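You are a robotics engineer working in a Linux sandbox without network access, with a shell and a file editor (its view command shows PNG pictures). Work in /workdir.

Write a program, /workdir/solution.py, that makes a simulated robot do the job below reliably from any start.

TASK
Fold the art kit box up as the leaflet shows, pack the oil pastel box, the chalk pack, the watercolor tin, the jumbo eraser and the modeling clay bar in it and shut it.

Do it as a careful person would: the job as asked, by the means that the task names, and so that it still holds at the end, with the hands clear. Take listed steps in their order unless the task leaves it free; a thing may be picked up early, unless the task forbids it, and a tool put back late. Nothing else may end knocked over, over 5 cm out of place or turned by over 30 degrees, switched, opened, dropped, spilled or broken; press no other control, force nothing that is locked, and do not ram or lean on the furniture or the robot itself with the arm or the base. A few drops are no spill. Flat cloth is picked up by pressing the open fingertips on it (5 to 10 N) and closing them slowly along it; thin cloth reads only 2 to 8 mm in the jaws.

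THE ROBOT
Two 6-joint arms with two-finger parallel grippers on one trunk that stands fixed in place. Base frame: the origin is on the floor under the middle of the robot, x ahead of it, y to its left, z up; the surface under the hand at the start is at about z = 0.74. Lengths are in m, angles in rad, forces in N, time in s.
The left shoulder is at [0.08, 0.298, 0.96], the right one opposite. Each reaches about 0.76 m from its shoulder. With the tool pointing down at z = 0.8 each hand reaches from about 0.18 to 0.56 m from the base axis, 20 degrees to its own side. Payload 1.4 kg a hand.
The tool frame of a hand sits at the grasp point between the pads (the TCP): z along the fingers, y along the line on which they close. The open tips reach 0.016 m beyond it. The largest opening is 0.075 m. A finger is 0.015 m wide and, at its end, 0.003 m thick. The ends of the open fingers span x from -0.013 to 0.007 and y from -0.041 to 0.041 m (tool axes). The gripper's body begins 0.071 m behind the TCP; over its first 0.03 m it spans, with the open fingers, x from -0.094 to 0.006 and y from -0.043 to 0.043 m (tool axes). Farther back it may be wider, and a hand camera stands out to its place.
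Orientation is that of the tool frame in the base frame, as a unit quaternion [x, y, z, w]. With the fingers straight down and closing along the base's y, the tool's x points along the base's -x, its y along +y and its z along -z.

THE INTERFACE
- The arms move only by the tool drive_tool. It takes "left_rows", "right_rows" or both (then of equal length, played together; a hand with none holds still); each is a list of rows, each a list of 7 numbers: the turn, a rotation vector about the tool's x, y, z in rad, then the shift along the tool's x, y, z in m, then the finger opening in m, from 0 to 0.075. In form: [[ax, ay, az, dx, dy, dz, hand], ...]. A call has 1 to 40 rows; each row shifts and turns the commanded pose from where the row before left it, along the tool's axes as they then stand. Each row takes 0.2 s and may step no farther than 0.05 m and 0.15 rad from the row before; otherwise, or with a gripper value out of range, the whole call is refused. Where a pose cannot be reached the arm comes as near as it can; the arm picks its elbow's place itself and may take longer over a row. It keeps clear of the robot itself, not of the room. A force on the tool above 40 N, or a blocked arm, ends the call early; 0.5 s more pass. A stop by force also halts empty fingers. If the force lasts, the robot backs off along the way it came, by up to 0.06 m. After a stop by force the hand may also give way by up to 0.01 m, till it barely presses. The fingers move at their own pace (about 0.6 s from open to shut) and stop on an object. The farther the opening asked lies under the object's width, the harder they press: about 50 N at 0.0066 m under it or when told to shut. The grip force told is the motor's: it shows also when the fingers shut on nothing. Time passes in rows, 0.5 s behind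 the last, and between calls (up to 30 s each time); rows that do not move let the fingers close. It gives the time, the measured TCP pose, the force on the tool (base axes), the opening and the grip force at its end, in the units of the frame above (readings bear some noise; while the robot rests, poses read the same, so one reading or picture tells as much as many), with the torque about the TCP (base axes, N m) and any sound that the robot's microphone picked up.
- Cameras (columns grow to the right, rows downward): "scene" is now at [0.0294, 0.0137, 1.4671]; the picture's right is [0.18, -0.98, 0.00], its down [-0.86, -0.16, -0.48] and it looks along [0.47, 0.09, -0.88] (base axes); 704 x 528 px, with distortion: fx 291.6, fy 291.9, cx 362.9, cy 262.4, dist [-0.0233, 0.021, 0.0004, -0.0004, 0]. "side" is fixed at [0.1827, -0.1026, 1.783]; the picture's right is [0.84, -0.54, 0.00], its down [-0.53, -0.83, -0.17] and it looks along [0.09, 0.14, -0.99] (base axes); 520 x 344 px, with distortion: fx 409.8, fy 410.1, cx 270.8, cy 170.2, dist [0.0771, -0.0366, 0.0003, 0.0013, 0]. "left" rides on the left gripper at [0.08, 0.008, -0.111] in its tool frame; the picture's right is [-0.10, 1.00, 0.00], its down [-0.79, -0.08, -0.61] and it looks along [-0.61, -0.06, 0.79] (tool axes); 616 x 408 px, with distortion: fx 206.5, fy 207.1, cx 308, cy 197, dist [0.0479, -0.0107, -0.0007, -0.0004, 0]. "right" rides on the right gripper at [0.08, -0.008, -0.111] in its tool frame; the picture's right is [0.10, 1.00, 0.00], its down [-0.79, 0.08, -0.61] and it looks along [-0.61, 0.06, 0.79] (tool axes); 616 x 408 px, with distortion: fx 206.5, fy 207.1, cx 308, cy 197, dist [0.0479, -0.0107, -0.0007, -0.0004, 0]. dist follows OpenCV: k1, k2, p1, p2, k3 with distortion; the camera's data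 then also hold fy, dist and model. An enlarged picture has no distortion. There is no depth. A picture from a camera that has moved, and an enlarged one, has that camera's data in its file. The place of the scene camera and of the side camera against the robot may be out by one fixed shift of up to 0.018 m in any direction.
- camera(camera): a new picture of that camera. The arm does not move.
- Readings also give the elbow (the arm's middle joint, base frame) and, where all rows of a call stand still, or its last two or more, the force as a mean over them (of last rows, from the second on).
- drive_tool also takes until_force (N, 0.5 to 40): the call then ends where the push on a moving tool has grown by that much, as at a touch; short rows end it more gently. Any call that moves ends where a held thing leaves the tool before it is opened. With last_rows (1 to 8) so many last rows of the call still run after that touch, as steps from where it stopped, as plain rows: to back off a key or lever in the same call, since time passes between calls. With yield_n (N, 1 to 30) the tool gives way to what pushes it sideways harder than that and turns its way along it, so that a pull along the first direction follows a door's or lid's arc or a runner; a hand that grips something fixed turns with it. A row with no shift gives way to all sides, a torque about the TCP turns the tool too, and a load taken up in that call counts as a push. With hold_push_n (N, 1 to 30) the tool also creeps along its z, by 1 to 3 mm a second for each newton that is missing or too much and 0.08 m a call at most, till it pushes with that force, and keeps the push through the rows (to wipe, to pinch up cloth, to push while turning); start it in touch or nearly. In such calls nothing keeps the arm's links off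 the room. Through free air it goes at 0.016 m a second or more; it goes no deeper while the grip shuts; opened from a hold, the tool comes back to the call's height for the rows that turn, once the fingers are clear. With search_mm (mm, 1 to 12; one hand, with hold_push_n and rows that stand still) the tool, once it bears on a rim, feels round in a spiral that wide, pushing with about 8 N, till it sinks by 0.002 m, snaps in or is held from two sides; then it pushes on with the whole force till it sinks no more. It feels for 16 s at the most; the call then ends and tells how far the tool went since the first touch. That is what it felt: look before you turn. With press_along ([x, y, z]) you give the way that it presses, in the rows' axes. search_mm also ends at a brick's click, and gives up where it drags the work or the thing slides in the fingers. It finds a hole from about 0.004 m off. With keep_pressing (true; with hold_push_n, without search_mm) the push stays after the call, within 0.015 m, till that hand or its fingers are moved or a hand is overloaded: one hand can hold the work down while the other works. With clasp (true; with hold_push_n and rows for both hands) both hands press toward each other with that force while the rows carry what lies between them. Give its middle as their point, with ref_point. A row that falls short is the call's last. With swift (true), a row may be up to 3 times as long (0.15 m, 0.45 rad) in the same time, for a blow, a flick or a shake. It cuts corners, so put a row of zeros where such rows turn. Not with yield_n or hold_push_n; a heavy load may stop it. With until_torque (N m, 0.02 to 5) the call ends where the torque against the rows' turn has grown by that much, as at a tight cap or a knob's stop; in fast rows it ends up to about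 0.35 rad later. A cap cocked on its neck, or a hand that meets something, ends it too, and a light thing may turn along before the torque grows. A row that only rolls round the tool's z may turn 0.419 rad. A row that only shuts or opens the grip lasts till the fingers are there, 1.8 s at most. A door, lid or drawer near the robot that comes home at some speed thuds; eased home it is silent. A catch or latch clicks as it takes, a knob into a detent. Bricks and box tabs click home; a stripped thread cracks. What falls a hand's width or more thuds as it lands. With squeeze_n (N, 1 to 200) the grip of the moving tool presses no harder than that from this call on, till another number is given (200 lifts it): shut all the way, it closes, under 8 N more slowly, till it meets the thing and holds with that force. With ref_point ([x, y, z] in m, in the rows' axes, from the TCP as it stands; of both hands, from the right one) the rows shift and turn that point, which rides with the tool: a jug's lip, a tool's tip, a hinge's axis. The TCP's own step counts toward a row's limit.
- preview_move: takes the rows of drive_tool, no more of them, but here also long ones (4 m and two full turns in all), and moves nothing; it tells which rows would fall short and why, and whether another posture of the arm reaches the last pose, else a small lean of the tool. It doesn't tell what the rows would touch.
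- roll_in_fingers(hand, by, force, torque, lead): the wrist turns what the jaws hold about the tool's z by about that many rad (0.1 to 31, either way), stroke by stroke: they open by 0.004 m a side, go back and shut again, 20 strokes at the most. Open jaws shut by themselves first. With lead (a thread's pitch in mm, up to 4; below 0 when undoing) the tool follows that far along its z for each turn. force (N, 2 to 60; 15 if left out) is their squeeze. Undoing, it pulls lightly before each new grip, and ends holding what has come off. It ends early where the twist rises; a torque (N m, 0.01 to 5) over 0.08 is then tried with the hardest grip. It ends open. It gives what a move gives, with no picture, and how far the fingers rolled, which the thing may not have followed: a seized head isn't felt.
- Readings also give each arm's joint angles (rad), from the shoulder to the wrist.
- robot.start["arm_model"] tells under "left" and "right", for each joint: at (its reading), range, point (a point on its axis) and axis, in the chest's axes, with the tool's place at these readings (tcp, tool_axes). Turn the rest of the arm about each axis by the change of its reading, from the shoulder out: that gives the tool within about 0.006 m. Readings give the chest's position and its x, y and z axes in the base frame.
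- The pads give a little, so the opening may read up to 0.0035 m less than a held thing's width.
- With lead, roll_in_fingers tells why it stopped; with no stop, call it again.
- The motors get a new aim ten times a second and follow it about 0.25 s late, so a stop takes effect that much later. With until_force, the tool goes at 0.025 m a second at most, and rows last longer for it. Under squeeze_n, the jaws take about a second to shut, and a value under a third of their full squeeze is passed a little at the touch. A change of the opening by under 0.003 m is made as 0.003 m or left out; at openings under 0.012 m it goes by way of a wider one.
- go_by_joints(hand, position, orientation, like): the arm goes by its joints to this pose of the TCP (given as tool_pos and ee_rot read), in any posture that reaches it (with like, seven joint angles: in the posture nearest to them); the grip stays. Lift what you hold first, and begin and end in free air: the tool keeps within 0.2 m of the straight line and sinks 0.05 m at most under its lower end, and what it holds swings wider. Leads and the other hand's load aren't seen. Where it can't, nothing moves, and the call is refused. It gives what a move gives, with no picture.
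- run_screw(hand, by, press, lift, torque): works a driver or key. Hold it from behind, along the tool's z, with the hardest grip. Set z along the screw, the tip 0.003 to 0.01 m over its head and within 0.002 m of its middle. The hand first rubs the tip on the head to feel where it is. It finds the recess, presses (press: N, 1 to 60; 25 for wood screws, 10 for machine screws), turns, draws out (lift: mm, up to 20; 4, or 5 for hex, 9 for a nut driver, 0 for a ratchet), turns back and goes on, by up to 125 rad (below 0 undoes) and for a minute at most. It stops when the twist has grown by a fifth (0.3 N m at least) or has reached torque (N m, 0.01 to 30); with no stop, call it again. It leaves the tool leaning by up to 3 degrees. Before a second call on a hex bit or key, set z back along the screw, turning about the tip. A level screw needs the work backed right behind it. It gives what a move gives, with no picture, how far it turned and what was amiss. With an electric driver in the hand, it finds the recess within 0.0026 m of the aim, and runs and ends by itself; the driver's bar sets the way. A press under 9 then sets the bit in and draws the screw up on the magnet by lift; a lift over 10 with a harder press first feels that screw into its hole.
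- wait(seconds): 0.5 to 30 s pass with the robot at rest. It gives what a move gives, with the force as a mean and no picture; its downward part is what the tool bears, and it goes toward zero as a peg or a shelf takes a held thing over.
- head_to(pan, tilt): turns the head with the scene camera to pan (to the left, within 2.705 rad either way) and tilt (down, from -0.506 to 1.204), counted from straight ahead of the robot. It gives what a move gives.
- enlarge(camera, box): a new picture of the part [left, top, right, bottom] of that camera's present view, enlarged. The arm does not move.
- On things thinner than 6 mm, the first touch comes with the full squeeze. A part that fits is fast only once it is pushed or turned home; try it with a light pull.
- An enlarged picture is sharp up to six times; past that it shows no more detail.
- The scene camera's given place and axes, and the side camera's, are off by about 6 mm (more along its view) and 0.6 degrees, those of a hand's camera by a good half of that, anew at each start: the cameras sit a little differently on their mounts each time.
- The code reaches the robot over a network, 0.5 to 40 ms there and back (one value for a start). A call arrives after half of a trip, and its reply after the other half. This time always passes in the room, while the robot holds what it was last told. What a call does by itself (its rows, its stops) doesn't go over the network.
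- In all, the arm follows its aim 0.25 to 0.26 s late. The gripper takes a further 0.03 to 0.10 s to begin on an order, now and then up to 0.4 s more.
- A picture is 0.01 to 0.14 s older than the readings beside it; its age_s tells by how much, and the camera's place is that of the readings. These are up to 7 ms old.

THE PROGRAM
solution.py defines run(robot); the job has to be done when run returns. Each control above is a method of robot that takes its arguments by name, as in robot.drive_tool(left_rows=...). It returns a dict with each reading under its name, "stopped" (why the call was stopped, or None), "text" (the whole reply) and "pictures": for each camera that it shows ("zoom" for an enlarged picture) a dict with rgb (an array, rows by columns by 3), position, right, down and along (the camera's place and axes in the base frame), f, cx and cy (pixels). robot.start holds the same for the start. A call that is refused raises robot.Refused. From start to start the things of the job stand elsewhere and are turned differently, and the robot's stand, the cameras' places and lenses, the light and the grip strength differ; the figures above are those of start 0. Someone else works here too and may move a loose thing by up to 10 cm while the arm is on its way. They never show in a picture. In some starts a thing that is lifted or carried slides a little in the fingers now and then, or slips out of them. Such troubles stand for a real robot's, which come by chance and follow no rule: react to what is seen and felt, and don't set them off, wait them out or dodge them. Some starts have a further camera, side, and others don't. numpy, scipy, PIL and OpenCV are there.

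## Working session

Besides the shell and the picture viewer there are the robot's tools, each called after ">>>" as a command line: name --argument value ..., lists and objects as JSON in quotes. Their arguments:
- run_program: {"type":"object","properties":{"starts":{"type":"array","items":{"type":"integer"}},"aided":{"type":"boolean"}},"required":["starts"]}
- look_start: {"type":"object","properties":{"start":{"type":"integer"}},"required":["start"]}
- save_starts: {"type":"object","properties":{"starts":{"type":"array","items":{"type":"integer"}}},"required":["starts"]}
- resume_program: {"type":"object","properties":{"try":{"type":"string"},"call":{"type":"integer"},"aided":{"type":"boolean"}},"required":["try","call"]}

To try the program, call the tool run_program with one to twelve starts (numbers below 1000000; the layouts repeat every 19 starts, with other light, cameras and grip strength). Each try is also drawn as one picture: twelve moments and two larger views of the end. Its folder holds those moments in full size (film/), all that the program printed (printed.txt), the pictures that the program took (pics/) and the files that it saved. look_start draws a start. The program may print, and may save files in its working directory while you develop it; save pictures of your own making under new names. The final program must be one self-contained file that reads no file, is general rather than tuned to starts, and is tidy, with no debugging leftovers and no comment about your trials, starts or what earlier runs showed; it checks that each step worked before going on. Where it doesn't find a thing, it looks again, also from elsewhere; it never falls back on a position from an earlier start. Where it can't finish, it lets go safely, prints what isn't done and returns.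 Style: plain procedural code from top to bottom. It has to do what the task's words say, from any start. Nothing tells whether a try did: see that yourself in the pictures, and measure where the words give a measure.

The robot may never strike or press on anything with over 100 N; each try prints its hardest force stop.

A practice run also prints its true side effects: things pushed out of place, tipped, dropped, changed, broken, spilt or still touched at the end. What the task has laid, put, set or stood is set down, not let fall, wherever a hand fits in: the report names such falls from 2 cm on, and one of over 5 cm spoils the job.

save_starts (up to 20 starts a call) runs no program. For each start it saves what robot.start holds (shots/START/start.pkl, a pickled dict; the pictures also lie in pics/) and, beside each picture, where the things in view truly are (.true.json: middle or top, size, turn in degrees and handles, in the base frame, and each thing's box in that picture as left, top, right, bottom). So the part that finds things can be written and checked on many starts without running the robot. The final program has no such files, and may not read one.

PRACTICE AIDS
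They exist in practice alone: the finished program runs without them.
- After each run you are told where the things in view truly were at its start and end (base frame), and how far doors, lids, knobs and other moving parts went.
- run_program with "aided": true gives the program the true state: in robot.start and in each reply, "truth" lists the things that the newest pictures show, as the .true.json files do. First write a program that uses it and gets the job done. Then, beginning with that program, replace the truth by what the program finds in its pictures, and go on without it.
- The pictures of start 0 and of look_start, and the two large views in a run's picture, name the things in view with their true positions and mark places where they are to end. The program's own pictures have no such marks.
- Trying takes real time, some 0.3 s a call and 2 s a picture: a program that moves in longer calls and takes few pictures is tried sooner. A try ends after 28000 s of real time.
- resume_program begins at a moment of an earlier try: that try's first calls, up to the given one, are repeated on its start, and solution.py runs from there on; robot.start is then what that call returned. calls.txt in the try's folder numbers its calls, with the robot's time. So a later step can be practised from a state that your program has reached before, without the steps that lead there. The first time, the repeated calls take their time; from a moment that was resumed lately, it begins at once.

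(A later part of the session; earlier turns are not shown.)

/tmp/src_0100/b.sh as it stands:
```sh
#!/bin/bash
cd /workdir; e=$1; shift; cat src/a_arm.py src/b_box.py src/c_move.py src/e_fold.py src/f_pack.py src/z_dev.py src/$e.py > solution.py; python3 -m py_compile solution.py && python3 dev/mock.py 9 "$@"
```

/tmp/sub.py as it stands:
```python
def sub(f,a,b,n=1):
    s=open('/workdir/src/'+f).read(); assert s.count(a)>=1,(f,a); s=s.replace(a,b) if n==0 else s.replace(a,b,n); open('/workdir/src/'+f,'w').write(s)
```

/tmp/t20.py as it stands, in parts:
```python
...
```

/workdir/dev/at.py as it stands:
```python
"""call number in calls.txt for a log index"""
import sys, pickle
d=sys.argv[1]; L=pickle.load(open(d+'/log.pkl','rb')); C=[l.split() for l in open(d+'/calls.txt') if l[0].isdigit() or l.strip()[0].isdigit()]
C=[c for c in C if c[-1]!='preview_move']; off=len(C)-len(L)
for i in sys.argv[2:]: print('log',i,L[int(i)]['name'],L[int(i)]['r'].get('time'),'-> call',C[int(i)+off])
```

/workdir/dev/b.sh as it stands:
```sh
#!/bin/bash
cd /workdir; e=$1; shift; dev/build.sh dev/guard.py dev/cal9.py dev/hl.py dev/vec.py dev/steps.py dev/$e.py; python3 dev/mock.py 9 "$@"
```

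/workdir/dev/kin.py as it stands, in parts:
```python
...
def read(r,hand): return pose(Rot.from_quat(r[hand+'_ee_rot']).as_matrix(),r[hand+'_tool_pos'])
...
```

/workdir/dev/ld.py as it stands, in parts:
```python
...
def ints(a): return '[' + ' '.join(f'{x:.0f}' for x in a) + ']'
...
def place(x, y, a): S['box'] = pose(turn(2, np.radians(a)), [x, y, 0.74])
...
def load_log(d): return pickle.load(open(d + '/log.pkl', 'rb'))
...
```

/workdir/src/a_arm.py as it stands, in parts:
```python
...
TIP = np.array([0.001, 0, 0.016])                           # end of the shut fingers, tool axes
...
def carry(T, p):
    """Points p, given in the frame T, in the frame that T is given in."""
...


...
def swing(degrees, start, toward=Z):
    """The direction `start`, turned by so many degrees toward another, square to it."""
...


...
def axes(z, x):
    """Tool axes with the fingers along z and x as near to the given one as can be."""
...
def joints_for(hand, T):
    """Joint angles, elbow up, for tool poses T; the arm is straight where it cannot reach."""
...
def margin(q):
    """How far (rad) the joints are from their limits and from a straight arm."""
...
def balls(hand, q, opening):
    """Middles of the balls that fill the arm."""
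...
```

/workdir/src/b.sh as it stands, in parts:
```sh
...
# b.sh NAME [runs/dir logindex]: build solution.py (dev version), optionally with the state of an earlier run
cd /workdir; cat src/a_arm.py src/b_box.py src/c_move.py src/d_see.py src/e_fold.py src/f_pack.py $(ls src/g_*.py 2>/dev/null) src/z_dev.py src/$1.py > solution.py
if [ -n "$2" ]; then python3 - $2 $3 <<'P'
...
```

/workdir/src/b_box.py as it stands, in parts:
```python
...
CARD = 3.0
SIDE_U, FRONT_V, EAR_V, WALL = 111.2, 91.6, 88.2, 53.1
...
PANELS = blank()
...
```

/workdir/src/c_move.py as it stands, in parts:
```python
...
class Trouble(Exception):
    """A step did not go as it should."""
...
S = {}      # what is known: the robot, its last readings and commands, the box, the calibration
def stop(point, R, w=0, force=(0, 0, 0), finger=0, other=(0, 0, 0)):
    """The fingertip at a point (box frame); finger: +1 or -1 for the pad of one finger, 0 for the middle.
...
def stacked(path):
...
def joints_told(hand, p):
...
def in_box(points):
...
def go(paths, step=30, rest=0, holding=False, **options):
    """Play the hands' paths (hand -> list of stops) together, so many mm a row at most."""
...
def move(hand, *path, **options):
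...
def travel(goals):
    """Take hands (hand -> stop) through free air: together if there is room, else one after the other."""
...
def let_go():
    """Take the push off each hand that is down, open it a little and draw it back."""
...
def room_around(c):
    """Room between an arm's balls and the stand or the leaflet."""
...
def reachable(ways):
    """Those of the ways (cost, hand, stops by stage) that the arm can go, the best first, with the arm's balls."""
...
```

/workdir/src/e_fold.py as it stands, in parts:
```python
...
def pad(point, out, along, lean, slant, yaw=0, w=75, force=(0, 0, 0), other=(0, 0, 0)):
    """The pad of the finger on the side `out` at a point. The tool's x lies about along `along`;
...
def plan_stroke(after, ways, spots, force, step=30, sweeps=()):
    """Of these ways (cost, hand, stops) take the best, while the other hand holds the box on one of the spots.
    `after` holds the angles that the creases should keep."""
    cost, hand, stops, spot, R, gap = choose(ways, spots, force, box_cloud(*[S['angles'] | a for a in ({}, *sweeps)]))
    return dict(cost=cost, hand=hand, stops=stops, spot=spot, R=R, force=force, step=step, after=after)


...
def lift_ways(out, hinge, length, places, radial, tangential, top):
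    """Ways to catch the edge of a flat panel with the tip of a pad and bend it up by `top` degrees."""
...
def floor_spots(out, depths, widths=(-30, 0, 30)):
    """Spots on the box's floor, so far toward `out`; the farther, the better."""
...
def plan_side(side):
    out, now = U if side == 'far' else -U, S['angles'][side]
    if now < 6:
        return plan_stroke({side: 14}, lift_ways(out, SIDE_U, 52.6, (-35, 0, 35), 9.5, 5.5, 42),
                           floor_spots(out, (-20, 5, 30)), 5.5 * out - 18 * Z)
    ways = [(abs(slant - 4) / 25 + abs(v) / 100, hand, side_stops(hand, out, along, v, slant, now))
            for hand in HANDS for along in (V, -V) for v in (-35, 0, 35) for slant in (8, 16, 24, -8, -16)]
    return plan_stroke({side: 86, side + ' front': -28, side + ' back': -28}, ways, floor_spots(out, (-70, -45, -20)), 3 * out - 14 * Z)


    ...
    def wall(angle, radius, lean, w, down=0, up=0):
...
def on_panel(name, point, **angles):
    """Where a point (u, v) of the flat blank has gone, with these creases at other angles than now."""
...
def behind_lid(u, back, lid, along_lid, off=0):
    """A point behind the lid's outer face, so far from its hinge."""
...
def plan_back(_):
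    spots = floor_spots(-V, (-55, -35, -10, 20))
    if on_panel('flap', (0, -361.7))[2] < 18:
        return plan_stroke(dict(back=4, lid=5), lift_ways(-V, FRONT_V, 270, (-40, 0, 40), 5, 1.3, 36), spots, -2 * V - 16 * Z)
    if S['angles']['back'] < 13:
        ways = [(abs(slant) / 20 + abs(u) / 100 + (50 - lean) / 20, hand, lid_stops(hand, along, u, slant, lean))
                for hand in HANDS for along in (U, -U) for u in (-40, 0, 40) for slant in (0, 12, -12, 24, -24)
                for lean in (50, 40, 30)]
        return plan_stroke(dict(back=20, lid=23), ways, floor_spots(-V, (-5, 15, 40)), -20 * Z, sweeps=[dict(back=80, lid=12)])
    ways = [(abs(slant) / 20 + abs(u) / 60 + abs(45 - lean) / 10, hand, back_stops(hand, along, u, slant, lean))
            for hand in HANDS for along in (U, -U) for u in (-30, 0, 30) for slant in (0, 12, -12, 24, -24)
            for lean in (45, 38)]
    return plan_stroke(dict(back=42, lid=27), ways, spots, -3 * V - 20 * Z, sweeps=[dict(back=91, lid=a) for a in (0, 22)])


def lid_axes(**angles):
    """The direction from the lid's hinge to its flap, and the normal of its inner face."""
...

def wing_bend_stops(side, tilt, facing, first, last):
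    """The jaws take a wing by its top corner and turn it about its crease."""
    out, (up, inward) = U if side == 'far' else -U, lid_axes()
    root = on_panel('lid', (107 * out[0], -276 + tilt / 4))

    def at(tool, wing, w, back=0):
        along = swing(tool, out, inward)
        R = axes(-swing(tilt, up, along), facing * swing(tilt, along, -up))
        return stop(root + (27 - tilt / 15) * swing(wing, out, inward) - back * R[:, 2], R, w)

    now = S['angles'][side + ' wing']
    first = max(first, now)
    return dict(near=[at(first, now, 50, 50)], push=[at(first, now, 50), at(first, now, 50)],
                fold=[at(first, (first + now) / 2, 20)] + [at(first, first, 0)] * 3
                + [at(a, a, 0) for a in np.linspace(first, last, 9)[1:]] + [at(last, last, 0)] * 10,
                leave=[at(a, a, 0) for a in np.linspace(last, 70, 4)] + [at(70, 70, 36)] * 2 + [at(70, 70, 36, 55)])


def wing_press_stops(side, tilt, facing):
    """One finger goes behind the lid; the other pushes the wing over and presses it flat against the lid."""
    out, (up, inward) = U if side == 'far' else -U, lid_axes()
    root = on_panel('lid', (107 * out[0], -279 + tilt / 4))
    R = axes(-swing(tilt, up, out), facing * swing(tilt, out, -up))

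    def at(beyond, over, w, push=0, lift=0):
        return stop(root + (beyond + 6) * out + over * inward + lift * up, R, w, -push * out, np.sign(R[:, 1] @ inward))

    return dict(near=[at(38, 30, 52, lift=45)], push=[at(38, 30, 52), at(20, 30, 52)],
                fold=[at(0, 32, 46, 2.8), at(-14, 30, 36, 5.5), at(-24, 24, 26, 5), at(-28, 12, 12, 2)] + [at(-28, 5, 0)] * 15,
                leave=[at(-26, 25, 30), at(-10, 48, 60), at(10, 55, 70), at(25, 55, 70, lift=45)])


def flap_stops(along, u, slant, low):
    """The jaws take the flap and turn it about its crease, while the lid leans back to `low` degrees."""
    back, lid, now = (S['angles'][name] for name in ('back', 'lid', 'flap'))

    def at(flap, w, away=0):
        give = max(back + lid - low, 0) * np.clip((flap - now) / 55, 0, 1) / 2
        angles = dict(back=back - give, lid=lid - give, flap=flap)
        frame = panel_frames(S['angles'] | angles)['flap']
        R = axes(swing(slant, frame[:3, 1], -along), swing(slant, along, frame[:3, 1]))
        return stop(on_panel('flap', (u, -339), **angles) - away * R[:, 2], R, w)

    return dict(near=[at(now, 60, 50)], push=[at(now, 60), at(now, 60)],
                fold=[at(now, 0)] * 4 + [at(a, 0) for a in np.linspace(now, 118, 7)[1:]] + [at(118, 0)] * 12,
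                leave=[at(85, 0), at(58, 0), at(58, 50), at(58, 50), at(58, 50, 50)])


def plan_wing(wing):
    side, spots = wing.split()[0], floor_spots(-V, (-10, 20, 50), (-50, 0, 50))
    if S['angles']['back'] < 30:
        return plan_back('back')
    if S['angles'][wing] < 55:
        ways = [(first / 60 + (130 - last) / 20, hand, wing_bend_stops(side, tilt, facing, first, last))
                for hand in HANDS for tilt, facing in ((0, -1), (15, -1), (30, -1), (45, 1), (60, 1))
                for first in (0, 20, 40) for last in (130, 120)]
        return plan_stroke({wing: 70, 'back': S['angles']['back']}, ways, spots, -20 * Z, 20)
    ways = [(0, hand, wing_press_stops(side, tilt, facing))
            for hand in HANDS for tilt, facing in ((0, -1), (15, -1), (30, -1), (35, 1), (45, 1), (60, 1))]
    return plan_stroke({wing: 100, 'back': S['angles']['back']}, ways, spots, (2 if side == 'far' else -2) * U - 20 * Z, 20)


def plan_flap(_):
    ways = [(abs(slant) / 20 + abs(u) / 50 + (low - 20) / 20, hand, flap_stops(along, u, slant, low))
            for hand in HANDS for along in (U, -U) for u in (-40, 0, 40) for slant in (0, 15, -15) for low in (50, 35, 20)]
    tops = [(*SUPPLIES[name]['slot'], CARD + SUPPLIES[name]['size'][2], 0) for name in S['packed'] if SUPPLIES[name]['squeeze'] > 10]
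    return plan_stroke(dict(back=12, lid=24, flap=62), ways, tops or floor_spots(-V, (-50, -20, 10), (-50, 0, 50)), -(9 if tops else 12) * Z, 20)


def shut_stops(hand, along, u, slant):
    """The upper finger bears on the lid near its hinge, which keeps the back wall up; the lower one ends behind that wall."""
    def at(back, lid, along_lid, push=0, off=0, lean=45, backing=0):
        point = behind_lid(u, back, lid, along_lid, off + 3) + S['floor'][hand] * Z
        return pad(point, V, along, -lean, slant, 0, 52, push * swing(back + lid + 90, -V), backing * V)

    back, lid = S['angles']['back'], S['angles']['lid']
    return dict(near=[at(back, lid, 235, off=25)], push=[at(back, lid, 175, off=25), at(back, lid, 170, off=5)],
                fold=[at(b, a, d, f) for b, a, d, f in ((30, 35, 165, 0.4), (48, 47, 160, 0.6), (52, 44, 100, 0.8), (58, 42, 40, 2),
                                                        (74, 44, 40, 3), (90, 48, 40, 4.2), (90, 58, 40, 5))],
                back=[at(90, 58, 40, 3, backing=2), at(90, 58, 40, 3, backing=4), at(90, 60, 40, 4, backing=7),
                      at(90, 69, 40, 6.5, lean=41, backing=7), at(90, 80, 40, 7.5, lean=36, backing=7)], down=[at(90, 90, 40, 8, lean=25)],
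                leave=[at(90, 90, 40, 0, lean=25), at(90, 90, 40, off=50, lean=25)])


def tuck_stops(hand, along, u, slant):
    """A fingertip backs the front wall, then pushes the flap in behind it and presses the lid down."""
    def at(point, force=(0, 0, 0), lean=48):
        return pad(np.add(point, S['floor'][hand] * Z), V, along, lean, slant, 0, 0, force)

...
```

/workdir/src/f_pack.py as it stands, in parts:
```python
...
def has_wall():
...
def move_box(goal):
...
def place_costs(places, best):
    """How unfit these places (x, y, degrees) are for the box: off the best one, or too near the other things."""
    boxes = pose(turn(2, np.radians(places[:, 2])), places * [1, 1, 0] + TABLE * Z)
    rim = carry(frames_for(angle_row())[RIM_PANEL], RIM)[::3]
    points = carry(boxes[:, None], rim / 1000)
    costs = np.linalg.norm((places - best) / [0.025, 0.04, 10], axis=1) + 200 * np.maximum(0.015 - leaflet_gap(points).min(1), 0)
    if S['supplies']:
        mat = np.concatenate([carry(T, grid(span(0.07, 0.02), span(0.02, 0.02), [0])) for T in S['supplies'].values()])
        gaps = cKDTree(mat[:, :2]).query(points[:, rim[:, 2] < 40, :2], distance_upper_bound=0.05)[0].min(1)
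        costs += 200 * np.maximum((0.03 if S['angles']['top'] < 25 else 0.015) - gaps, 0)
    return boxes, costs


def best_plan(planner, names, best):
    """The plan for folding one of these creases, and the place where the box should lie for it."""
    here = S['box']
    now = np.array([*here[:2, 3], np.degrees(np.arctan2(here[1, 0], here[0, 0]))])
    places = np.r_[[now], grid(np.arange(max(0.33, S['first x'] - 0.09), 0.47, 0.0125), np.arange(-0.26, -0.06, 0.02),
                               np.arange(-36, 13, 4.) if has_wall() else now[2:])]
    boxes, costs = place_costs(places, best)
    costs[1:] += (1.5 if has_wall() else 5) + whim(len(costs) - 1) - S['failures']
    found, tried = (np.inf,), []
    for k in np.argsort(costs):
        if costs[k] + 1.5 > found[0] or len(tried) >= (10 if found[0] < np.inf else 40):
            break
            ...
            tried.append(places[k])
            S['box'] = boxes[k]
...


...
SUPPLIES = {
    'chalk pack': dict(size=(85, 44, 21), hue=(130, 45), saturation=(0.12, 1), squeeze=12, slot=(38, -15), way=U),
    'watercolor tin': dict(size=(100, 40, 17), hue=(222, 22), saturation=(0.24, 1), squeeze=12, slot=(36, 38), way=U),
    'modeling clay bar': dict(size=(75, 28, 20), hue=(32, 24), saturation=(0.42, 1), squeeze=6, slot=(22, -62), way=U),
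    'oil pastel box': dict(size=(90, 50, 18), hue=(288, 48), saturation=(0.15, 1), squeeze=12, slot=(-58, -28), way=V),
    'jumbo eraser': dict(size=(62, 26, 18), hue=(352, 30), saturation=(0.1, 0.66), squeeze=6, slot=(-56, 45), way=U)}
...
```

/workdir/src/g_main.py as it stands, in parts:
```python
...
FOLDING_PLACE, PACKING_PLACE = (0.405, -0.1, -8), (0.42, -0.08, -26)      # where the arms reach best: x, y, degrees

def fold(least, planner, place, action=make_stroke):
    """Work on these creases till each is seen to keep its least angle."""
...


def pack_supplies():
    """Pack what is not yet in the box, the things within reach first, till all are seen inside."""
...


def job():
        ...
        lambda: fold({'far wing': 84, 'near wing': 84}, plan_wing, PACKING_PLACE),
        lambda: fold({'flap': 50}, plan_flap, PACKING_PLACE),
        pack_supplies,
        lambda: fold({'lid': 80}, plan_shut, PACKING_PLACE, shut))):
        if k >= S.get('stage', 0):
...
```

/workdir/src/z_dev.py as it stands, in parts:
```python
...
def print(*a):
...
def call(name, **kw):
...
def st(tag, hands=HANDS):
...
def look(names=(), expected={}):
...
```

```bash
cd /workdir; python3 - <<'P'
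exec(open('/tmp/sub.py').read())
s=open('src/e_fold.py').read()
a=s.index('def wing_press_stops'); b=s.index('def flap_stops')
s=s[:a]+'''def press_stops(name, place, tilt, facing, final={}):
    """One finger goes behind the lid; the other pushes a wing or the flap over and presses it flat against the lid.
    Then the two may swing the lid to its `final` angles."""
    def at(beyond, over, w, push=0, lift=0, share=0):
        angles = {k: S['angles'][k] + share * (final[k] - S['angles'][k]) for k in final}
        up, inward = lid_axes(**angles)
        out, crease = (up, U) if name == 'flap' else (PANELS[name][2], up)
        R = axes(-swing(tilt, crease, out), facing * swing(tilt, out, -crease))
        point = on_panel('lid', place, **angles) + (beyond + 6 * abs(R[:, 2] @ crease)) * out + over * inward + lift * up
        return stop(point, R, w, -push * out, np.sign(R[:, 1] @ inward))

    return dict(near=[at(38, 26, 50, lift=45)], push=[at(38, 26, 50), at(22, 26, 50)],
                fold=[at(0, 28, 45, 3.2), at(-13, 26, 35, 5.2), at(-23, 20, 24, 5), at(-28, 10, 11, 2)] + [at(-28, 5, 0)] * 4
                + [at(-28, 5, 0, share=share) for share in np.r_[np.linspace(0, 1, 6), [1] * 8]],
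                leave=[at(-26, 25, 30, share=1), at(-10, 48, 60, share=1), at(10, 55, 70, share=1), at(25, 55, 70, lift=45, share=1)])


'''+s[b:]
a=s.index('def plan_wing'); 
s=s[:a]+'''def plan_wing(wing):
    out, spots = PANELS[wing][2], floor_spots(-V, (-10, 20, 50), (-50, 0, 50))
    if S['angles']['back'] < 30:
        return plan_back('back')
    if S['angles'][wing] < 55:
        ways = [(first / 60 + (130 - last) / 20, hand, wing_bend_stops(wing, tilt, facing, first, last))
                for hand in HANDS for tilt, facing in ((0, -1), (15, -1), (30, -1), (45, 1), (60, 1))
                for first in (0, 20, 40) for last in (130, 120)]
        return plan_stroke({wing: 70}, ways, spots, -20 * Z, 20)
    ways = [(0, hand, press_stops(wing, (107 * out[0], -279 + tilt / 4), tilt, facing))
            for hand in HANDS for tilt, facing in ((0, -1), (15, -1), (30, -1), (35, 1), (45, 1), (60, 1))]
    return plan_stroke({wing: 99}, ways, spots, 2 * out - 20 * Z, 20)


def plan_flap(_):
    spots = floor_spots(-V, (-50, -20, 10), (-50, 0, 50))
    if S['angles']['flap'] < 48:
        ways = [(abs(slant) / 20 + abs(u) / 50 + (low - 20) / 20, hand, flap_stops(along, u, slant, low))
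                for hand in HANDS for along in (U, -U) for u in (-40, 0, 40) for slant in (0, 15, -15) for low in (50, 35, 20)]
        return plan_stroke(dict(back=10, lid=22, flap=60), ways, spots, -12 * Z, 20)
    final = dict(back=min(S['angles']['back'], 25), lid=min(S['angles']['lid'], 24))
    ways = [(abs(tilt - 90) / 30 + abs(u) / 60, hand, press_stops('flap', (u, -317.5), tilt, facing, final))
            for hand in HANDS for u in (-40, 0, 40) for tilt in (60, 75, 90, 105, 120) for facing in (1, -1)]
    return plan_stroke(final | dict(flap=99), ways, spots, -2 * V - 14 * Z, 20)


def shut_stops(hand, along, u, slant):
    """The upper finger raises the lid and then bears on it near its hinge, which keeps the back wall up.
    That wall is left a little short of upright, so that the flap clears the front wall."""
    def at(back, lid, along_lid, push=0, off=0, lean=45, w=52):
        point = behind_lid(u, back, lid, along_lid, off + 3) + S['floor'][hand] * Z
        return pad(point, V, along, -lean, slant, 0, w, push * swing(back + lid + 90 + (w - 52) * 0.7 * (lid < 85), -V))

    back, lid = S['angles']['back'], S['angles']['lid']
    return dict(near=[at(back, lid, 235, off=25)], push=[at(back, lid, 175, off=25), at(back, lid, 170, off=5)],
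                fold=[at(b, a, d, f) for b, a, d, f in ((30, 35, 165, 0.4), (48, 47, 160, 0.6), (52, 44, 100, 0.8), (58, 42, 40, 2),
                                                        (74, 44, 40, 3), (90, 48, 40, 4.2), (90, 58, 40, 5))],
                down=[at(87, 68, 40, 5.5, lean=41, w=66), at(86, 76, 40, 6.3, lean=37, w=66), at(86, 83, 40, 7.2, lean=32, w=66),
                      at(88, 90, 40, 8, lean=25, w=66)],
                leave=[at(88, 90, 40, 0, lean=25, w=66), at(88, 90, 40, off=50, lean=25, w=66)])


def home_stops(hand, along, u, slant):
    """A fingertip backs the front wall, then presses the lid home."""
    def at(v, z, force=(0, 0, 0), lean=40):
        return pad([u, v, z + S['floor'][hand]], V, along, lean, slant, 0, 0, force)

    return dict(near=[at(115, 70)], push=[at(115, 35), at(97, 35), at(95, 35, -1.5 * V)],
                over=[at(115, 45), at(115, 115, lean=30), at(62, 115, lean=20)],
                press=[at(62, 80, lean=20), at(62, 60, -3 * Z, 20), at(62, 56, -5 * Z, 20)],
                leave=[at(62, 58, lean=20), at(62, 120, lean=20)])


def plan_shut(_):
    """Shut the lid; first make up for a wing or flap that has come unfolded, and open a lid that has taken too much of a set."""
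    wing = min(('far wing', 'near wing'), key=S['angles'].get)
    if S['angles'][wing] < 84:
        return plan_wing(wing)
    if S['angles']['flap'] < 88 or S['angles']['lid'] > 38:
        return plan_flap('flap')
    options = [(abs(slant) / 20 + abs(u) / 40, along, u, slant) for along in (U, -U) for u in (-20, 0, 20) for slant in (0, 12, -12, 24, -24)]
    right, left = (reachable([(cost, hand, stops(hand, *rest)) for cost, *rest in options])[0]
                   for hand, stops in (('right', shut_stops), ('left', home_stops)))
    return dict(action=shut, cost=right[0] + left[0], right=right[2], left=left[2], after=dict(back=88, lid=94, flap=98))


def shut(right, left, **_):
    for w in (right, left): print('plan', ints(in_box(carry(w['push'][0]['T'], TIP))), (S['box'][:3, :3].T @ w['push'][0]['T'][:3, [0, 2]]).T.round(2).tolist())
    travel({'right': right['near'][0], 'left': left['near'][0]})
    go({'right': right['push'], 'left': left['push']}, 15); st('push')
    move('right', *right['fold'], step=15); st('lid')
    for p in right['down']:
        move('right', p, step=3, rest=2); st('down')
    move('left', *left['over']); st('over')
    move('left', *left['press'], step=5, rest=6); st('press')
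    go({'left': left['leave'], 'right': right['leave']}, 15); st('leave')
'''
open('src/e_fold.py','w').write(s)
sub('e_fold.py','''def wing_bend_stops(side, tilt, facing, first, last):''','''def wing_bend_stops(name, tilt, facing, first, last):''')
sub('e_fold.py',"""    out, (up, inward) = U if side == 'far' else -U, lid_axes()
    root = on_panel('lid', (107 * out[0], -276""","""    out, (up, inward) = PANELS[name][2], lid_axes()
    root = on_panel('lid', (107 * out[0], -276""")
sub('e_fold.py',"now = S['angles'][side + ' wing']","now = S['angles'][name]")
sub('e_fold.py','''    `after` holds the angles that the creases should keep."""
''','''    `after` holds the angles that the creases should keep."""
    tops = [(*thing['slot'], CARD + thing['size'][2], 0) for name, thing in SUPPLIES.items() if name in S['packed'] and thing['squeeze'] > 10]
    spots, force = (tops, force * 10 / np.linalg.norm(force)) if tops else (spots, force)
''')
sub('e_fold.py',"return dict(cost=cost, hand=hand, stops=stops, spot","return dict(action=make_stroke, cost=cost, hand=hand, stops=stops, spot")
sub('e_fold.py',"lift_ways(out, SIDE_U, 52.6, (-35, 0, 35), 9.5, 5.5, 42),\n                           floor_spots(out, (-20, 5, 30))","lift_ways(out, SIDE_U, 52.6, (-70, -35, 0, 35, 70), 9.5, 5.5, 42),\n                           floor_spots(out, (-20, 5, 30))")
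sub('e_fold.py',"for v in (-35, 0, 35) for slant in (8, 16, 24, -8, -16)]","for v in (-60, -30, 0, 30, 60) for slant in (8, 16, 24, -8, -16)]")
sub('f_pack.py',"costs += 200 * np.maximum((0.03 if S['angles']['top'] < 25 else 0.015) - gaps, 0)","costs += 200 * np.maximum((0.03 if S['angles']['top'] < 25 else 0.015) - gaps, 0) + 15 * (gaps < 0.01)")
sub('f_pack.py',"def best_plan(planner, names, best):","def best_plan(planner, names, best, moves):")
sub('f_pack.py',"costs[1:] += (1.5 if has_wall() else 5) + whim","costs[1:] += (1.5 if has_wall() else 5) + 2 * moves + whim")
s=open('src/g_main.py').read()
a=s.index('def fold('); b=s.index('def pack_supplies')
s=s[:a]+'''def fold(least, planner, place):
    """Work on these creases till each is seen to keep its least angle."""
    moves = 0
    for _ in range(8 + 3 * len(least)):
        names = [name for name in least if S['angles'][name] < least[name]]
        if not names:
            return
        before, moved, expected, goal = S['angles'], ['back', 'lid'] * int(S['angles']['lid'] > 9), {}, None
        try:
            plan, goal = best_plan(planner, names, place, moves)
            print('==', S['reading']['time'], names[0], 'move' if goal is not None else plan['after'])
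            if goal is None:
                moved += list(plan['after'])
                plan['action'](**plan)
                expected = plan['after']
            else:
                move_box(goal)
        except Trouble as trouble:
            print('trouble:', trouble)
            let_go()
        look(moved, expected)
        moves = 0 if goal is None else moves + 1
        if any(S['angles'][name] > before[name] + 3 for name in expected):
            S['failures'] = 0
        elif moves != 1:
            S['failures'] += 1
    if any(S['angles'][name] < least[name] for name in least):
        raise Trouble('could not fold: ' + ', '.join(least))


'''+s[b:]
s=s.replace("fold({'flap': 50}, plan_flap","fold({'flap': 88}, plan_flap").replace("plan_shut, PACKING_PLACE, shut)","plan_shut, PACKING_PLACE)")
open('src/g_main.py','w').write(s)
P
cat > /tmp/t24.py <<'P'
exec(open('/workdir/dev/ld.py').read())
def show(plan,goal):
    B=goal if goal is not None else S['box']; s=f"{'move' if goal is not None else 'stay'} {B[0,3]:.3f} {B[1,3]:.3f} {np.degrees(np.arctan2(B[1,0],B[0,0])):.0f} cost {plan['cost']:.1f} {plan['after']}"
    if 'stops' in plan: T=plan['stops']['near'][0]['T']; s+=f" {plan['hand']} {ints(carry(np.linalg.inv(B),carry(T,TIP))*1000)} {(B[:3,:3].T@T[:3,[0,2]]).T.round(2).tolist()} {plan['spot']}"
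    print(s)
L=load_log('runs/094_start10'); S.update(L[77]['S']); S['failures']=0
for k in range(3):
    t=time.time(); plan,goal=best_plan(plan_side,['near'],FOLDING_PLACE,int(k==1)); show(plan,goal); print(time.time()-t)
    if goal is not None: S['box']=goal
    else: S['angles']|=plan['after']
L=load_log('runs/091_start9'); S.update(L[94]['S']); print({n:round(a) for n,a in S['angles'].items()})
for k in range(3):
    t=time.time(); plan,goal=best_plan(plan_shut,['lid'],PACKING_PLACE,0); show(plan,goal); print(time.time()-t)
    if goal is not None: S['box']=goal
    else: S['angles']|=plan['after']
S['angles']|=dict(back=50,lid=50,flap=98); S['packed']=set(SUPPLIES); show(*best_plan(plan_shut,['lid'],PACKING_PLACE,0))
S['angles']|=dict(back=50,lid=50,flap=0); show(*best_plan(plan_shut,['lid'],PACKING_PLACE,0))
P
OMP_NUM_THREADS=1 python3 /tmp/t24.py
```

```text
move 0.418 -0.220 8 cost 1.8 {'near': 14} left [-136 63 16] [[0.2, 0.94, -0.26], [0.05, -0.27, -0.96]] [-30.   0.   3.]
8.3640878200531
stay 0.418 -0.220 8 cost 1.8 {'near': 14} left [-136 63 16] [[0.2, 0.94, -0.26], [0.05, -0.27, -0.96]] [-30.   0.   3.]
1.10111403465271
move 0.343 -0.220 -32 cost 1.5 {'near': 86, 'near front': -28, 'near back': -28} left [-135 23 16] [[-0.2, -0.94, 0.28], [0.05, -0.29, -0.96]] [45.  0.  3.]
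10.00310206413269
{'floor': 0, 'front': 88, 'top': 86, 'inner': 101, 'back': 5, 'lid': 19, 'flap': 58, 'far': 89, 'far wing': 98, 'far front': 101, 'far back': 85, 'near': 91, 'near wing': 107, 'near front': 104, 'near back': 84}
move 0.443 -0.080 -20 cost 1.9 {'back': np.float64(5.4088420001357695), 'lid': np.float64(19.135220977290857), 'flap': 99} right [40 -378 114] [[-0.97, 0.24, -0.11], [0.26, 0.88, -0.4]] [  0. -10.   3.]
10.267188787460327
stay 0.443 -0.080 -20 cost 1.9 {'back': np.float64(5.4088420001357695), 'lid': np.float64(19.135220977290857), 'flap': 99} right [40 -378 114] [[-0.97, 0.24, -0.11], [0.26, 0.88, -0.4]] [  0. -10.   3.]
1.7487082481384277
stay 0.443 -0.080 -20 cost 0.7 {'back': 88, 'lid': 94, 'flap': 98}
0.32685375213623047
stay 0.443 -0.080 -20 cost 2.0 {'back': 25, 'lid': 24, 'flap': 99} right [0 -80 297] [[-0.87, -0.09, -0.49], [0.5, -0.15, -0.85]] [-58. -28.  21.]
move 0.418 -0.120 -12 cost 2.4 {'back': 10, 'lid': 22, 'flap': 60} right [-13 -84 281] [[-0.97, -0.04, -0.25], [0.26, -0.17, -0.95]] [-58. -28.  21.]
```

```bash
cd /workdir; python3 - <<'P'
exec(open('/tmp/sub.py').read())
s=open('src/e_fold.py').read()
a=s.index('def press_stops'); b=s.index('def flap_stops')
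s=s[:a]+'''def press_stops(name, place, tilt, facing, final={}):
    """One finger goes behind the lid; the other pushes a wing or the flap over, and they press it flat against the lid.
    On the way they may swing the lid to its `final` angles."""
    def across_and_along(up):
        return (up, U) if name == 'flap' else (PANELS[name][2], up)

    def at(beyond, over, w, push=0, lift=0, share=0):
        angles = {k: S['angles'][k] + share * (final[k] - S['angles'][k]) for k in final}
        out, crease = across_and_along(lid_axes(**max(angles, final, key=lambda a: sum(a.values())))[0])
        R = axes(-swing(tilt, crease, out), facing * swing(tilt, out, -crease))
        up, inward = lid_axes(**angles)
        out = across_and_along(up)[0]
        point = on_panel('lid', place, **angles) + (beyond + 6 * abs(R[:, 2] @ crease)) * out + over * inward + lift * up
        return stop(point, R, w, -push * out, np.sign(R[:, 1] @ inward))

    return dict(near=[at(38, 26, 50, lift=45)], push=[at(38, 26, 50), at(22, 26, 50)],
                fold=[at(0, 28, 45, 3.2), at(-13, 26, 35, 5.2), at(-23, 20, 24, 5)]
                + [at(-28, 10, 12, 2, share=share) for share in np.linspace(0, 1, 5)] + [at(-28, 5, 0, share=1)] * 14,
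                leave=[at(-26, 25, 30, share=1), at(-10, 48, 60, share=1), at(10, 55, 70, share=1), at(25, 55, 70, lift=45, share=1)])


'''+s[b:]
open('src/e_fold.py','w').write(s)
sub('e_fold.py',"""    final = dict(back=min(S['angles']['back'], 25), lid=min(S['angles']['lid'], 24))
    ways = [(abs(tilt - 90) / 30 + abs(u) / 60, hand, press_stops('flap', (u, -317.5), tilt, facing, final))
            for hand in HANDS for u in (-40, 0, 40) for tilt in (60, 75, 90, 105, 120) for facing in (1, -1)]
    return plan_stroke(final | dict(flap=99), ways, spots, -2 * V - 14 * Z, 20)""",
"""    ways = [(abs(tilt - 90) / 40 + abs(u) / 80 + back / 60, 'right', press_stops('flap', (u, -317.5), tilt, facing, dict(back=back, lid=24)))
            for u in (-40, 0, 40) for tilt in (60, 75, 90, 105, 120) for facing in (1, -1) for back in (10, 22)]
    return plan_stroke(dict(back=15, lid=24, flap=99), ways, spots, -2 * V - 14 * Z, 20)""")
P
OMP_NUM_THREADS=1 python3 /tmp/t24.py | tail -n 9; grep "^look" runs/091_start9/out.txt | tail -n 3 | cut -c1-150; tail -n 12 runs/091_start9/out.txt | cut -c1-200
```

```text
stay 0.418 -0.220 8 cost 1.8 {'near': 14} left [-136 63 16] [[0.2, 0.94, -0.26], [0.05, -0.27, -0.96]] [-30.   0.   3.]
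0.976515531539917
move 0.343 -0.220 -32 cost 1.5 {'near': 86, 'near front': -28, 'near back': -28} left [-135 23 16] [[-0.2, -0.94, 0.28], [0.05, -0.29, -0.96]] [45.  0.  3.]
9.303985834121704
{'floor': 0, 'front': 88, 'top': 86, 'inner': 101, 'back': 5, 'lid': 19, 'flap': 58, 'far': 89, 'far wing': 98, 'far front': 101, 'far back': 85, 'near': 91, 'near wing': 107, 'near front': 104, 'near back': 84}
stay 0.411 -0.084 -25 cost 1.0 {'back': 15, 'lid': 24, 'flap': 99} right [0 -384 119] [[-1.0, -0.0, 0.0], [-0.0, 0.69, -0.72]] [  0. -10.   3.]
1.6410939693450928
stay 0.411 -0.084 -25 cost 0.6 {'back': 88, 'lid': 94, 'flap': 98}
0.3338491916656494
look 17 @180 m0.84 0.411 -0.085 -25 top=87(81) far_front=101(90) near_wing=106(69) near_front=104(90) | err [0 -1] -0.9
look 18 @189 m0.84 0.412 -0.085 -25 top=87(81) far_front=101(90) near_wing=106(69) near_front=104(90) | err [0 -1] -0.9
look 19 @198 m0.85 0.412 -0.085 -25 top=87(81) far_front=101(90) near_wing=106(69) near_front=104(90) | err [1 -1] -0.9
seen modeling clay bar [-8 6] err [-8 4] 0
trouble: no posture found
look 18 @189 m0.84 0.412 -0.085 -25 top=87(81) far_front=101(90) near_wing=106(69) near_front=104(90) | err [0 -1] -0.9
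found 190 {'pastel': '[494 249]err [1 3] 1', 'clay': '[227 189]err [0 -2] 1', 'jumbo': '[276 212]err [-4 -3] 1'} missing set()
found 191 {'watercolor': '[461 -61]err [-0 1] 1', 'chalk': '[439 -108]err [4 0] 2'} missing set()
== 1003.9 loose ['modeling clay bar', 'oil pastel box', 'jumbo eraser']
seen modeling clay bar [-10 7] err [-9 4] 1
trouble: no posture found
look 19 @198 m0.85 0.412 -0.085 -25 top=87(81) far_front=101(90) near_wing=106(69) near_front=104(90) | err [1 -1] -0.9
TROUBLE 198 could not pack: modeling clay bar, oil pastel box, jumbo eraser
end t 1020.6
box 0.412 -0.089 -25 far=90 near=89 far_front=90 near_front=90 far_back=83 near_back=84 front=90 top=81 inner=98 back=3 lid=21 far_wing=98 near_wing=69 flap=56 {'kit': '[412 -89]', 'pastel': '[494 243Traceback (most recent call last):
  File "/tmp/t24.py", line 13, in <module>
    t=time.time(); plan,goal=best_plan(plan_shut,['lid'],PACKING_PLACE,0); show(plan,goal); print(time.time()-t)
                             ~~~~~~~~~^^^^^^^^^^^^^^^^^^^^^^^^^^^^^^^^^^^
  File "<string>", line 1490, in best_plan
NoPosture: no posture found
```

```bash
cd /workdir; grep -n "near_wing" runs/091_start9/out.txt | cut -c1-220 | head -8;  python3 /tmp/t20.py runs/091_start9 7 1
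```

```text
41:68 fold |l [-3 -20 3] e[-3 0 0] F[0 0 -20] w0 |r [-88 -164 166] e[2 1 -0] F[-0 -0 1] w2 |box [2 -4 1] -25 0 lid=22 near_wing=127
42:70 off |l [-9 -17 3] e[-9 3 -10] F[-1 -1 3] w0 |box [1 -5 1] -25 0 near_wing=69
43:look 7 @74 m0.71 0.408 -0.080 -25 back=53(42) lid=7(19) far_front=101(90) near_wing=48(69) near_front=104(90) | err [-4 2] -1.2
49:look 8 @84 m0.79 0.411 -0.084 -24 top=86(81) back=41(36) lid=14(19) far_front=101(90) near_wing=107(69) near_front=104(90) | err [0 -1] -0.5
55:look 9 @94 m0.86 0.411 -0.084 -25 top=86(81) back=5(3) lid=19(22) flap=58(56) far_front=101(90) near_wing=107(69) near_front=104(90) | err [1 -1] -0.7
73:look 10 @117 m0.85 0.412 -0.085 -25 top=86(81) far_front=101(90) near_wing=107(69) near_front=104(90) | err [0 -1] -0.8
79:look 11 @126 m0.86 0.412 -0.085 -25 top=86(81) far_front=101(90) near_wing=107(69) near_front=104(90) | err [0 -0] -0.9
85:look 12 @135 m0.85 0.412 -0.085 -25 top=86(81) far_front=101(90) near_wing=107(69) near_front=104(90) | err [1 -1] -0.9Traceback (most recent call last):
  File "/tmp/t20.py", line 3, in <module>
    vs=W[k['views'][0]:k['views'][0]+3]; S.update(L[vs[0]['log']-1]['S']); print(k['views'],k['names'],k['expected'],S['skew']['left'][:3,3],S['skew']['right'][:3,3])
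                                                                                                                     ~^^^^^^^^
KeyError: 'skew'
```

View /tmp/m.png

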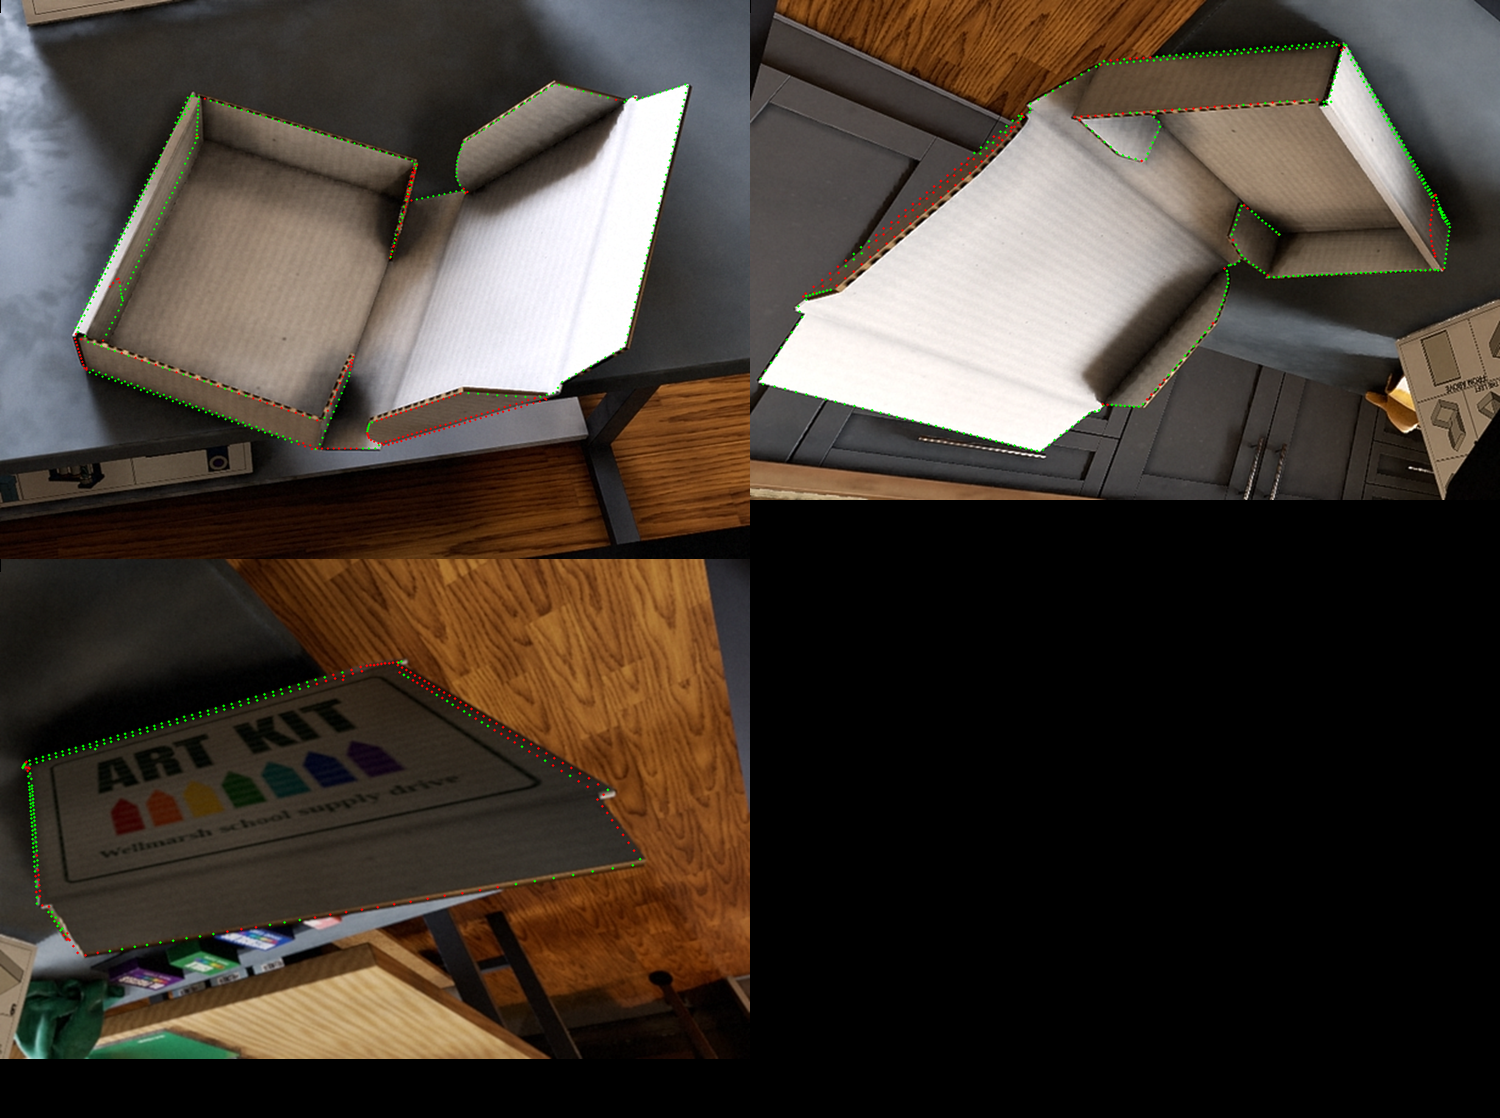

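```bash
cd /workdir; head -c 600 runs/091_start9/printed.txt; head -n 5 runs/091_start9/out.txt | cut -c1-200; grep "^look\|^==" runs/091_start9/out.txt | head -n 22 | cut -c1-130; python3 dev/at.py runs/091_start9 0 74; for r in 089 090; do python3 dev/at.py runs/${r}_start9 0; grep "^look" runs/${r}_start9/out.txt | cut -c1-120 | tail -n 12; done; ls -l --time-style=full-iso runs/09[01]_start9/{solution.py,out.txt} | cut -c30-
```

```text
== 529.5 back {'back': 30, 'lid': 27}
plan 2.61 right [-5 -363 44] [[-0.98, -0.0, -0.21], [0.16, 0.64, -0.75]] [-30.   5.   3.] [[-0.51, 0.82, -0.24], [-0.0, -0.28, -0.96]]
3 push |l [-36 6 4] e[-6 1 1] F[1 -0 -23] w0 |r [4 -352 8] e[4 -3 -3] F[-1 -0 2] w75 |box [0 -4 1] -7 0 lid=5
trouble: stopped in row 23 (left hand): the force on the tool passed its limit at 40 N (the readings are from after the stop); the commanded pose is now the measured one
look 0 @11 m0.92 0.406 -0.001 -6 top=86(81) back=11(12) lid=21(20) flap=8(1) far_front=101(90) near_front=104(90) | err [0 1] -0.3
== 529.5 back {'back': 30, 'lid': 27}
look 0 @11 m0.92 0.406 -0.001 -6 top=86(81) back=11(12) lid=21(20) flap=8(1) far_front=101(90) near_front=104(90) | err [0 1] -0.3
== 553.9 back move
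look 1 @17 m0.91 0.402 -0.094 -7 top=86(81) far_front=101(90) near_front=104(90) | err [-1 1] -0.3
== 576.7 back {'back': 30, 'lid': 27}
look 2 @27 m0.89 0.403 -0.096 -6 top=86(81) back=25(26) lid=23(23) far_front=101(90) near_front=104(90) | err [0 0] -0.4
== 606.2 back move
look 3 @33 m0.86 0.412 -0.083 -22 top=86(81) far_front=101(90) near_front=104(90) | err [-1 -0] -0.2
== 623.4 back {'back': 42, 'lid': 27}
look 4 @44 m0.87 0.414 -0.081 -22 back=43(42) lid=24(24) far_front=101(90) near_front=104(90) near_back=84(90) | err [0 1] -0.6
== 655.5 far wing {'far wing': 70, 'back': np.float64(42.53338355603687)}
look 5 @54 m0.87 0.414 -0.081 -22 top=86(81) back=43(43) far_wing=70(71) far_front=101(90) near_front=104(90) | err [1 2] -0.1
== 687.0 far wing {'far wing': 100, 'back': np.float64(42.56262673802434)}
look 6 @64 m0.87 0.412 -0.083 -24 top=86(81) back=43(42) far_wing=97(98) far_front=101(90) near_front=104(90) | err [0 0] -0.6
== 717.7 near wing {'near wing': 70, 'back': np.float64(42.70811300787546)}
look 7 @74 m0.71 0.408 -0.080 -25 back=53(42) lid=7(19) far_front=101(90) near_wing=48(69) near_front=104(90) | err [-4 2] -1.2
== 749.9 near wing {'near wing': 70, 'back': np.float64(52.656502948921286)}
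look 8 @84 m0.79 0.411 -0.084 -24 top=86(81) back=41(36) lid=14(19) far_front=101(90) near_wing=107(69) near_front=104(90) | err [
== 780.2 flap {'back': 12, 'lid': 24, 'flap': 62}
look 9 @94 m0.86 0.411 -0.084 -25 top=86(81) back=5(3) lid=19(22) flap=58(56) far_front=101(90) near_wing=107(69) near_front=104(9
== 809.7 loose ['chalk pack', 'watercolor tin', 'modeling clay bar', 'oil pastel box', 'jumbo eraser']
look 10 @117 m0.85 0.412 -0.085 -25 top=86(81) far_front=101(90) near_wing=107(69) near_front=104(90) | err [0 -1] -0.8
log 0 start 529.5 -> call ['410', '529.5', 's', 'enlarge']
log 74 enlarge None -> call ['533', '750.0', 's', 'enlarge']
log 0 start 529.5 -> call ['410', '529.5', 's', 'enlarge']
look 5 @56 m0.86 0.416 -0.061 -19 back=38(38) far_wing=69(71) far_front=100(90) | err [0 -0] -0.3
look 6 @66 m0.86 0.416 -0.063 -21 back=36(37) far_wing=97(98) far_front=100(90) | err [-0 -1] -0.4
look 7 @70 m0.85 0.416 -0.063 -21 far_front=100(90) | err [-0 -0] -0.4
look 8 @74 m0.86 0.416 -0.063 -21 far_front=100(90) | err [-0 -0] -0.4
look 9 @78 m0.86 0.416 -0.063 -21 far_front=100(90) | err [0 -0] -0.4
look 10 @82 m0.86 0.416 -0.063 -21 far_front=100(90) | err [0 -0] -0.4
look 11 @86 m0.86 0.416 -0.063 -21 far_front=100(90) | err [0 -0] -0.4
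look 12 @90 m0.86 0.416 -0.063 -21 far_front=100(90) | err [-0 -0] -0.4
look 13 @94 m0.86 0.416 -0.063 -21 far_front=100(90) | err [-0 -0] -0.4
look 14 @98 m0.86 0.416 -0.063 -21 far_front=100(90) | err [0 -0] -0.4
look 15 @102 m0.85 0.416 -0.063 -21 far_front=100(90) | err [0 -0] -0.4
look 16 @106 m0.85 0.416 -0.063 -21 far_front=100(90) | err [-0 -1] -0.4
log 0 start 715.7 -> call ['520', '715.7', 's', 'enlarge']
1 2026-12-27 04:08:43.024549021 +0000 runs/090_start9/out.txt
2 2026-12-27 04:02:03.688401653 +0000 runs/090_start9/solution.py
6 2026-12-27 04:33:38.664386854 +0000 runs/091_start9/out.txt
4 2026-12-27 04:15:04.192864151 +0000 runs/091_start9/solution.py
```

```bash
cd /workdir; python3 - <<'P'
exec(open('/tmp/sub.py').read())
sub('e_fold.py',"""    if on_panel('flap', (0, -361.7))[2] < 18:
        return plan_stroke(dict(back=4""","""    flat = max(S['angles'][name] for name in ('far wing', 'near wing', 'flap')) < 35
    if flat and on_panel('flap', (0, -361.7))[2] < 18:
        return plan_stroke(dict(back=4""")
sub('e_fold.py',"    if S['angles']['back'] < 13:\n","    if flat and S['angles']['back'] < 13:\n")
sub('e_fold.py',"for facing in (1, -1) for back in (10, 22)]","for facing in (1, -1) for back in (10, 22, 36)]")
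sub('e_fold.py',"plan_stroke(dict(back=15, lid=24, flap=99)","plan_stroke(dict(back=np.clip(S['angles']['back'], 15, 30), lid=24, flap=99)")
P
OMP_NUM_THREADS=1 python3 /tmp/t24.py | tail -n 4
cat > src/x12.py <<'P'
def main():
    S['angles'] |= {'back': 42, 'lid': 20, 'near wing': 69}
    look(('back', 'lid', 'near wing'))
    fold({'far wing': 84, 'near wing': 84}, plan_wing, PACKING_PLACE)
    fold({'flap': 88}, plan_flap, PACKING_PLACE)
    plan = plan_shut('lid'); plan['action'](**plan); look(list(plan['after']), plan['after'])
    call('wait', seconds=20); call('camera', camera='scene'); st('end', [])
P
src/b.sh x12 runs/091_start9 74
```

```text
stay 0.411 -0.084 -25 cost 1.0 {'back': np.float64(15.0), 'lid': 24, 'flap': 99} right [0 -384 119] [[-1.0, -0.0, 0.0], [-0.0, 0.69, -0.72]] [  0. -10.   3.]
1.920104742050171
stay 0.411 -0.084 -25 cost 0.6 {'back': 88, 'lid': 94, 'flap': 98}
0.33524417877197266
log 74 enlarge None -> call ['533', '750.0', 's', 'enlarge']
Traceback (most recent call last):
  File "/tmp/t24.py", line 13, in <module>
    t=time.time(); plan,goal=best_plan(plan_shut,['lid'],PACKING_PLACE,0); show(plan,goal); print(time.time()-t)
                             ~~~~~~~~~^^^^^^^^^^^^^^^^^^^^^^^^^^^^^^^^^^^
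  File "<string>", line 1491, in best_plan
NoPosture: no posture found
```

```bash
cd /workdir; cat > /tmp/t25.py <<'P'
exec(open('/workdir/dev/ld.py').read())
L=load_log('runs/091_start9'); S.update(L[94]['S']); S['failures']=0
S['angles']|=dict(back=50,lid=50,flap=98); S['packed']=set(SUPPLIES)
for pl in ((0.411,-0.084,-25),(0.43,-0.1,-20),(0.44,-0.08,-12)):
  place(*pl)
  for back in (10,22,36):
    for tilt in (60,75,90,105,120):
        s=''
        for f in (1,-1):
            st_=press_stops('flap',(0,-317.5),tilt,f,dict(back=back,lid=24)); p=stacked([p for g in st_.values() for p in g]); q=np.array([joints_for('right',p['T']),joints_told('right',p)])
            c=balls('right',q,p['w']); m=margin(q).min(0); s+=f' | m{m.min():.2f}@{m.argmin()} gap{room_around(c[0]).min():.3f}'
        if back==22: print(pl,back,tilt,s)
  try: print(plan_flap('flap')['cost'])
  except Trouble as e: print(e)
P
python3 /tmp/t25.py
```

```text
(0.411, -0.084, -25) 22 60  | m-0.86@0 gap0.061 | m-0.96@0 gap0.071
(0.411, -0.084, -25) 22 75  | m-0.75@0 gap0.059 | m-1.04@9 gap0.048
(0.411, -0.084, -25) 22 90  | m-0.48@0 gap0.052 | m-0.94@25 gap0.025
(0.411, -0.084, -25) 22 105  | m-0.19@0 gap0.032 | m-1.08@27 gap0.004
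(0.411, -0.084, -25) 22 120  | m0.04@0 gap0.015 | m-0.98@28 gap-0.027
2.720229728123793
(0.43, -0.1, -20) 22 60  | m-0.85@0 gap0.079 | m-1.00@8 gap0.090
(0.43, -0.1, -20) 22 75  | m-0.73@0 gap0.076 | m-0.97@9 gap0.082
(0.43, -0.1, -20) 22 90  | m-0.60@0 gap0.083 | m-1.02@9 gap0.058
(0.43, -0.1, -20) 22 105  | m-0.16@0 gap0.067 | m-1.07@25 gap0.041
(0.43, -0.1, -20) 22 120  | m0.14@0 gap0.038 | m-0.95@28 gap0.022
1.6599681263784936
(0.44, -0.08, -12) 22 60  | m-0.88@28 gap0.076 | m-1.08@8 gap0.105
(0.44, -0.08, -12) 22 75  | m-0.70@0 gap0.092 | m-0.96@8 gap0.117
(0.44, -0.08, -12) 22 90  | m-0.56@0 gap0.094 | m-1.06@9 gap0.106
(0.44, -0.08, -12) 22 105  | m-0.21@0 gap0.095 | m-1.01@25 gap0.088
(0.44, -0.08, -12) 22 120  | m0.20@0 gap0.064 | m-0.97@28 gap0.063
1.3917948431192346
```

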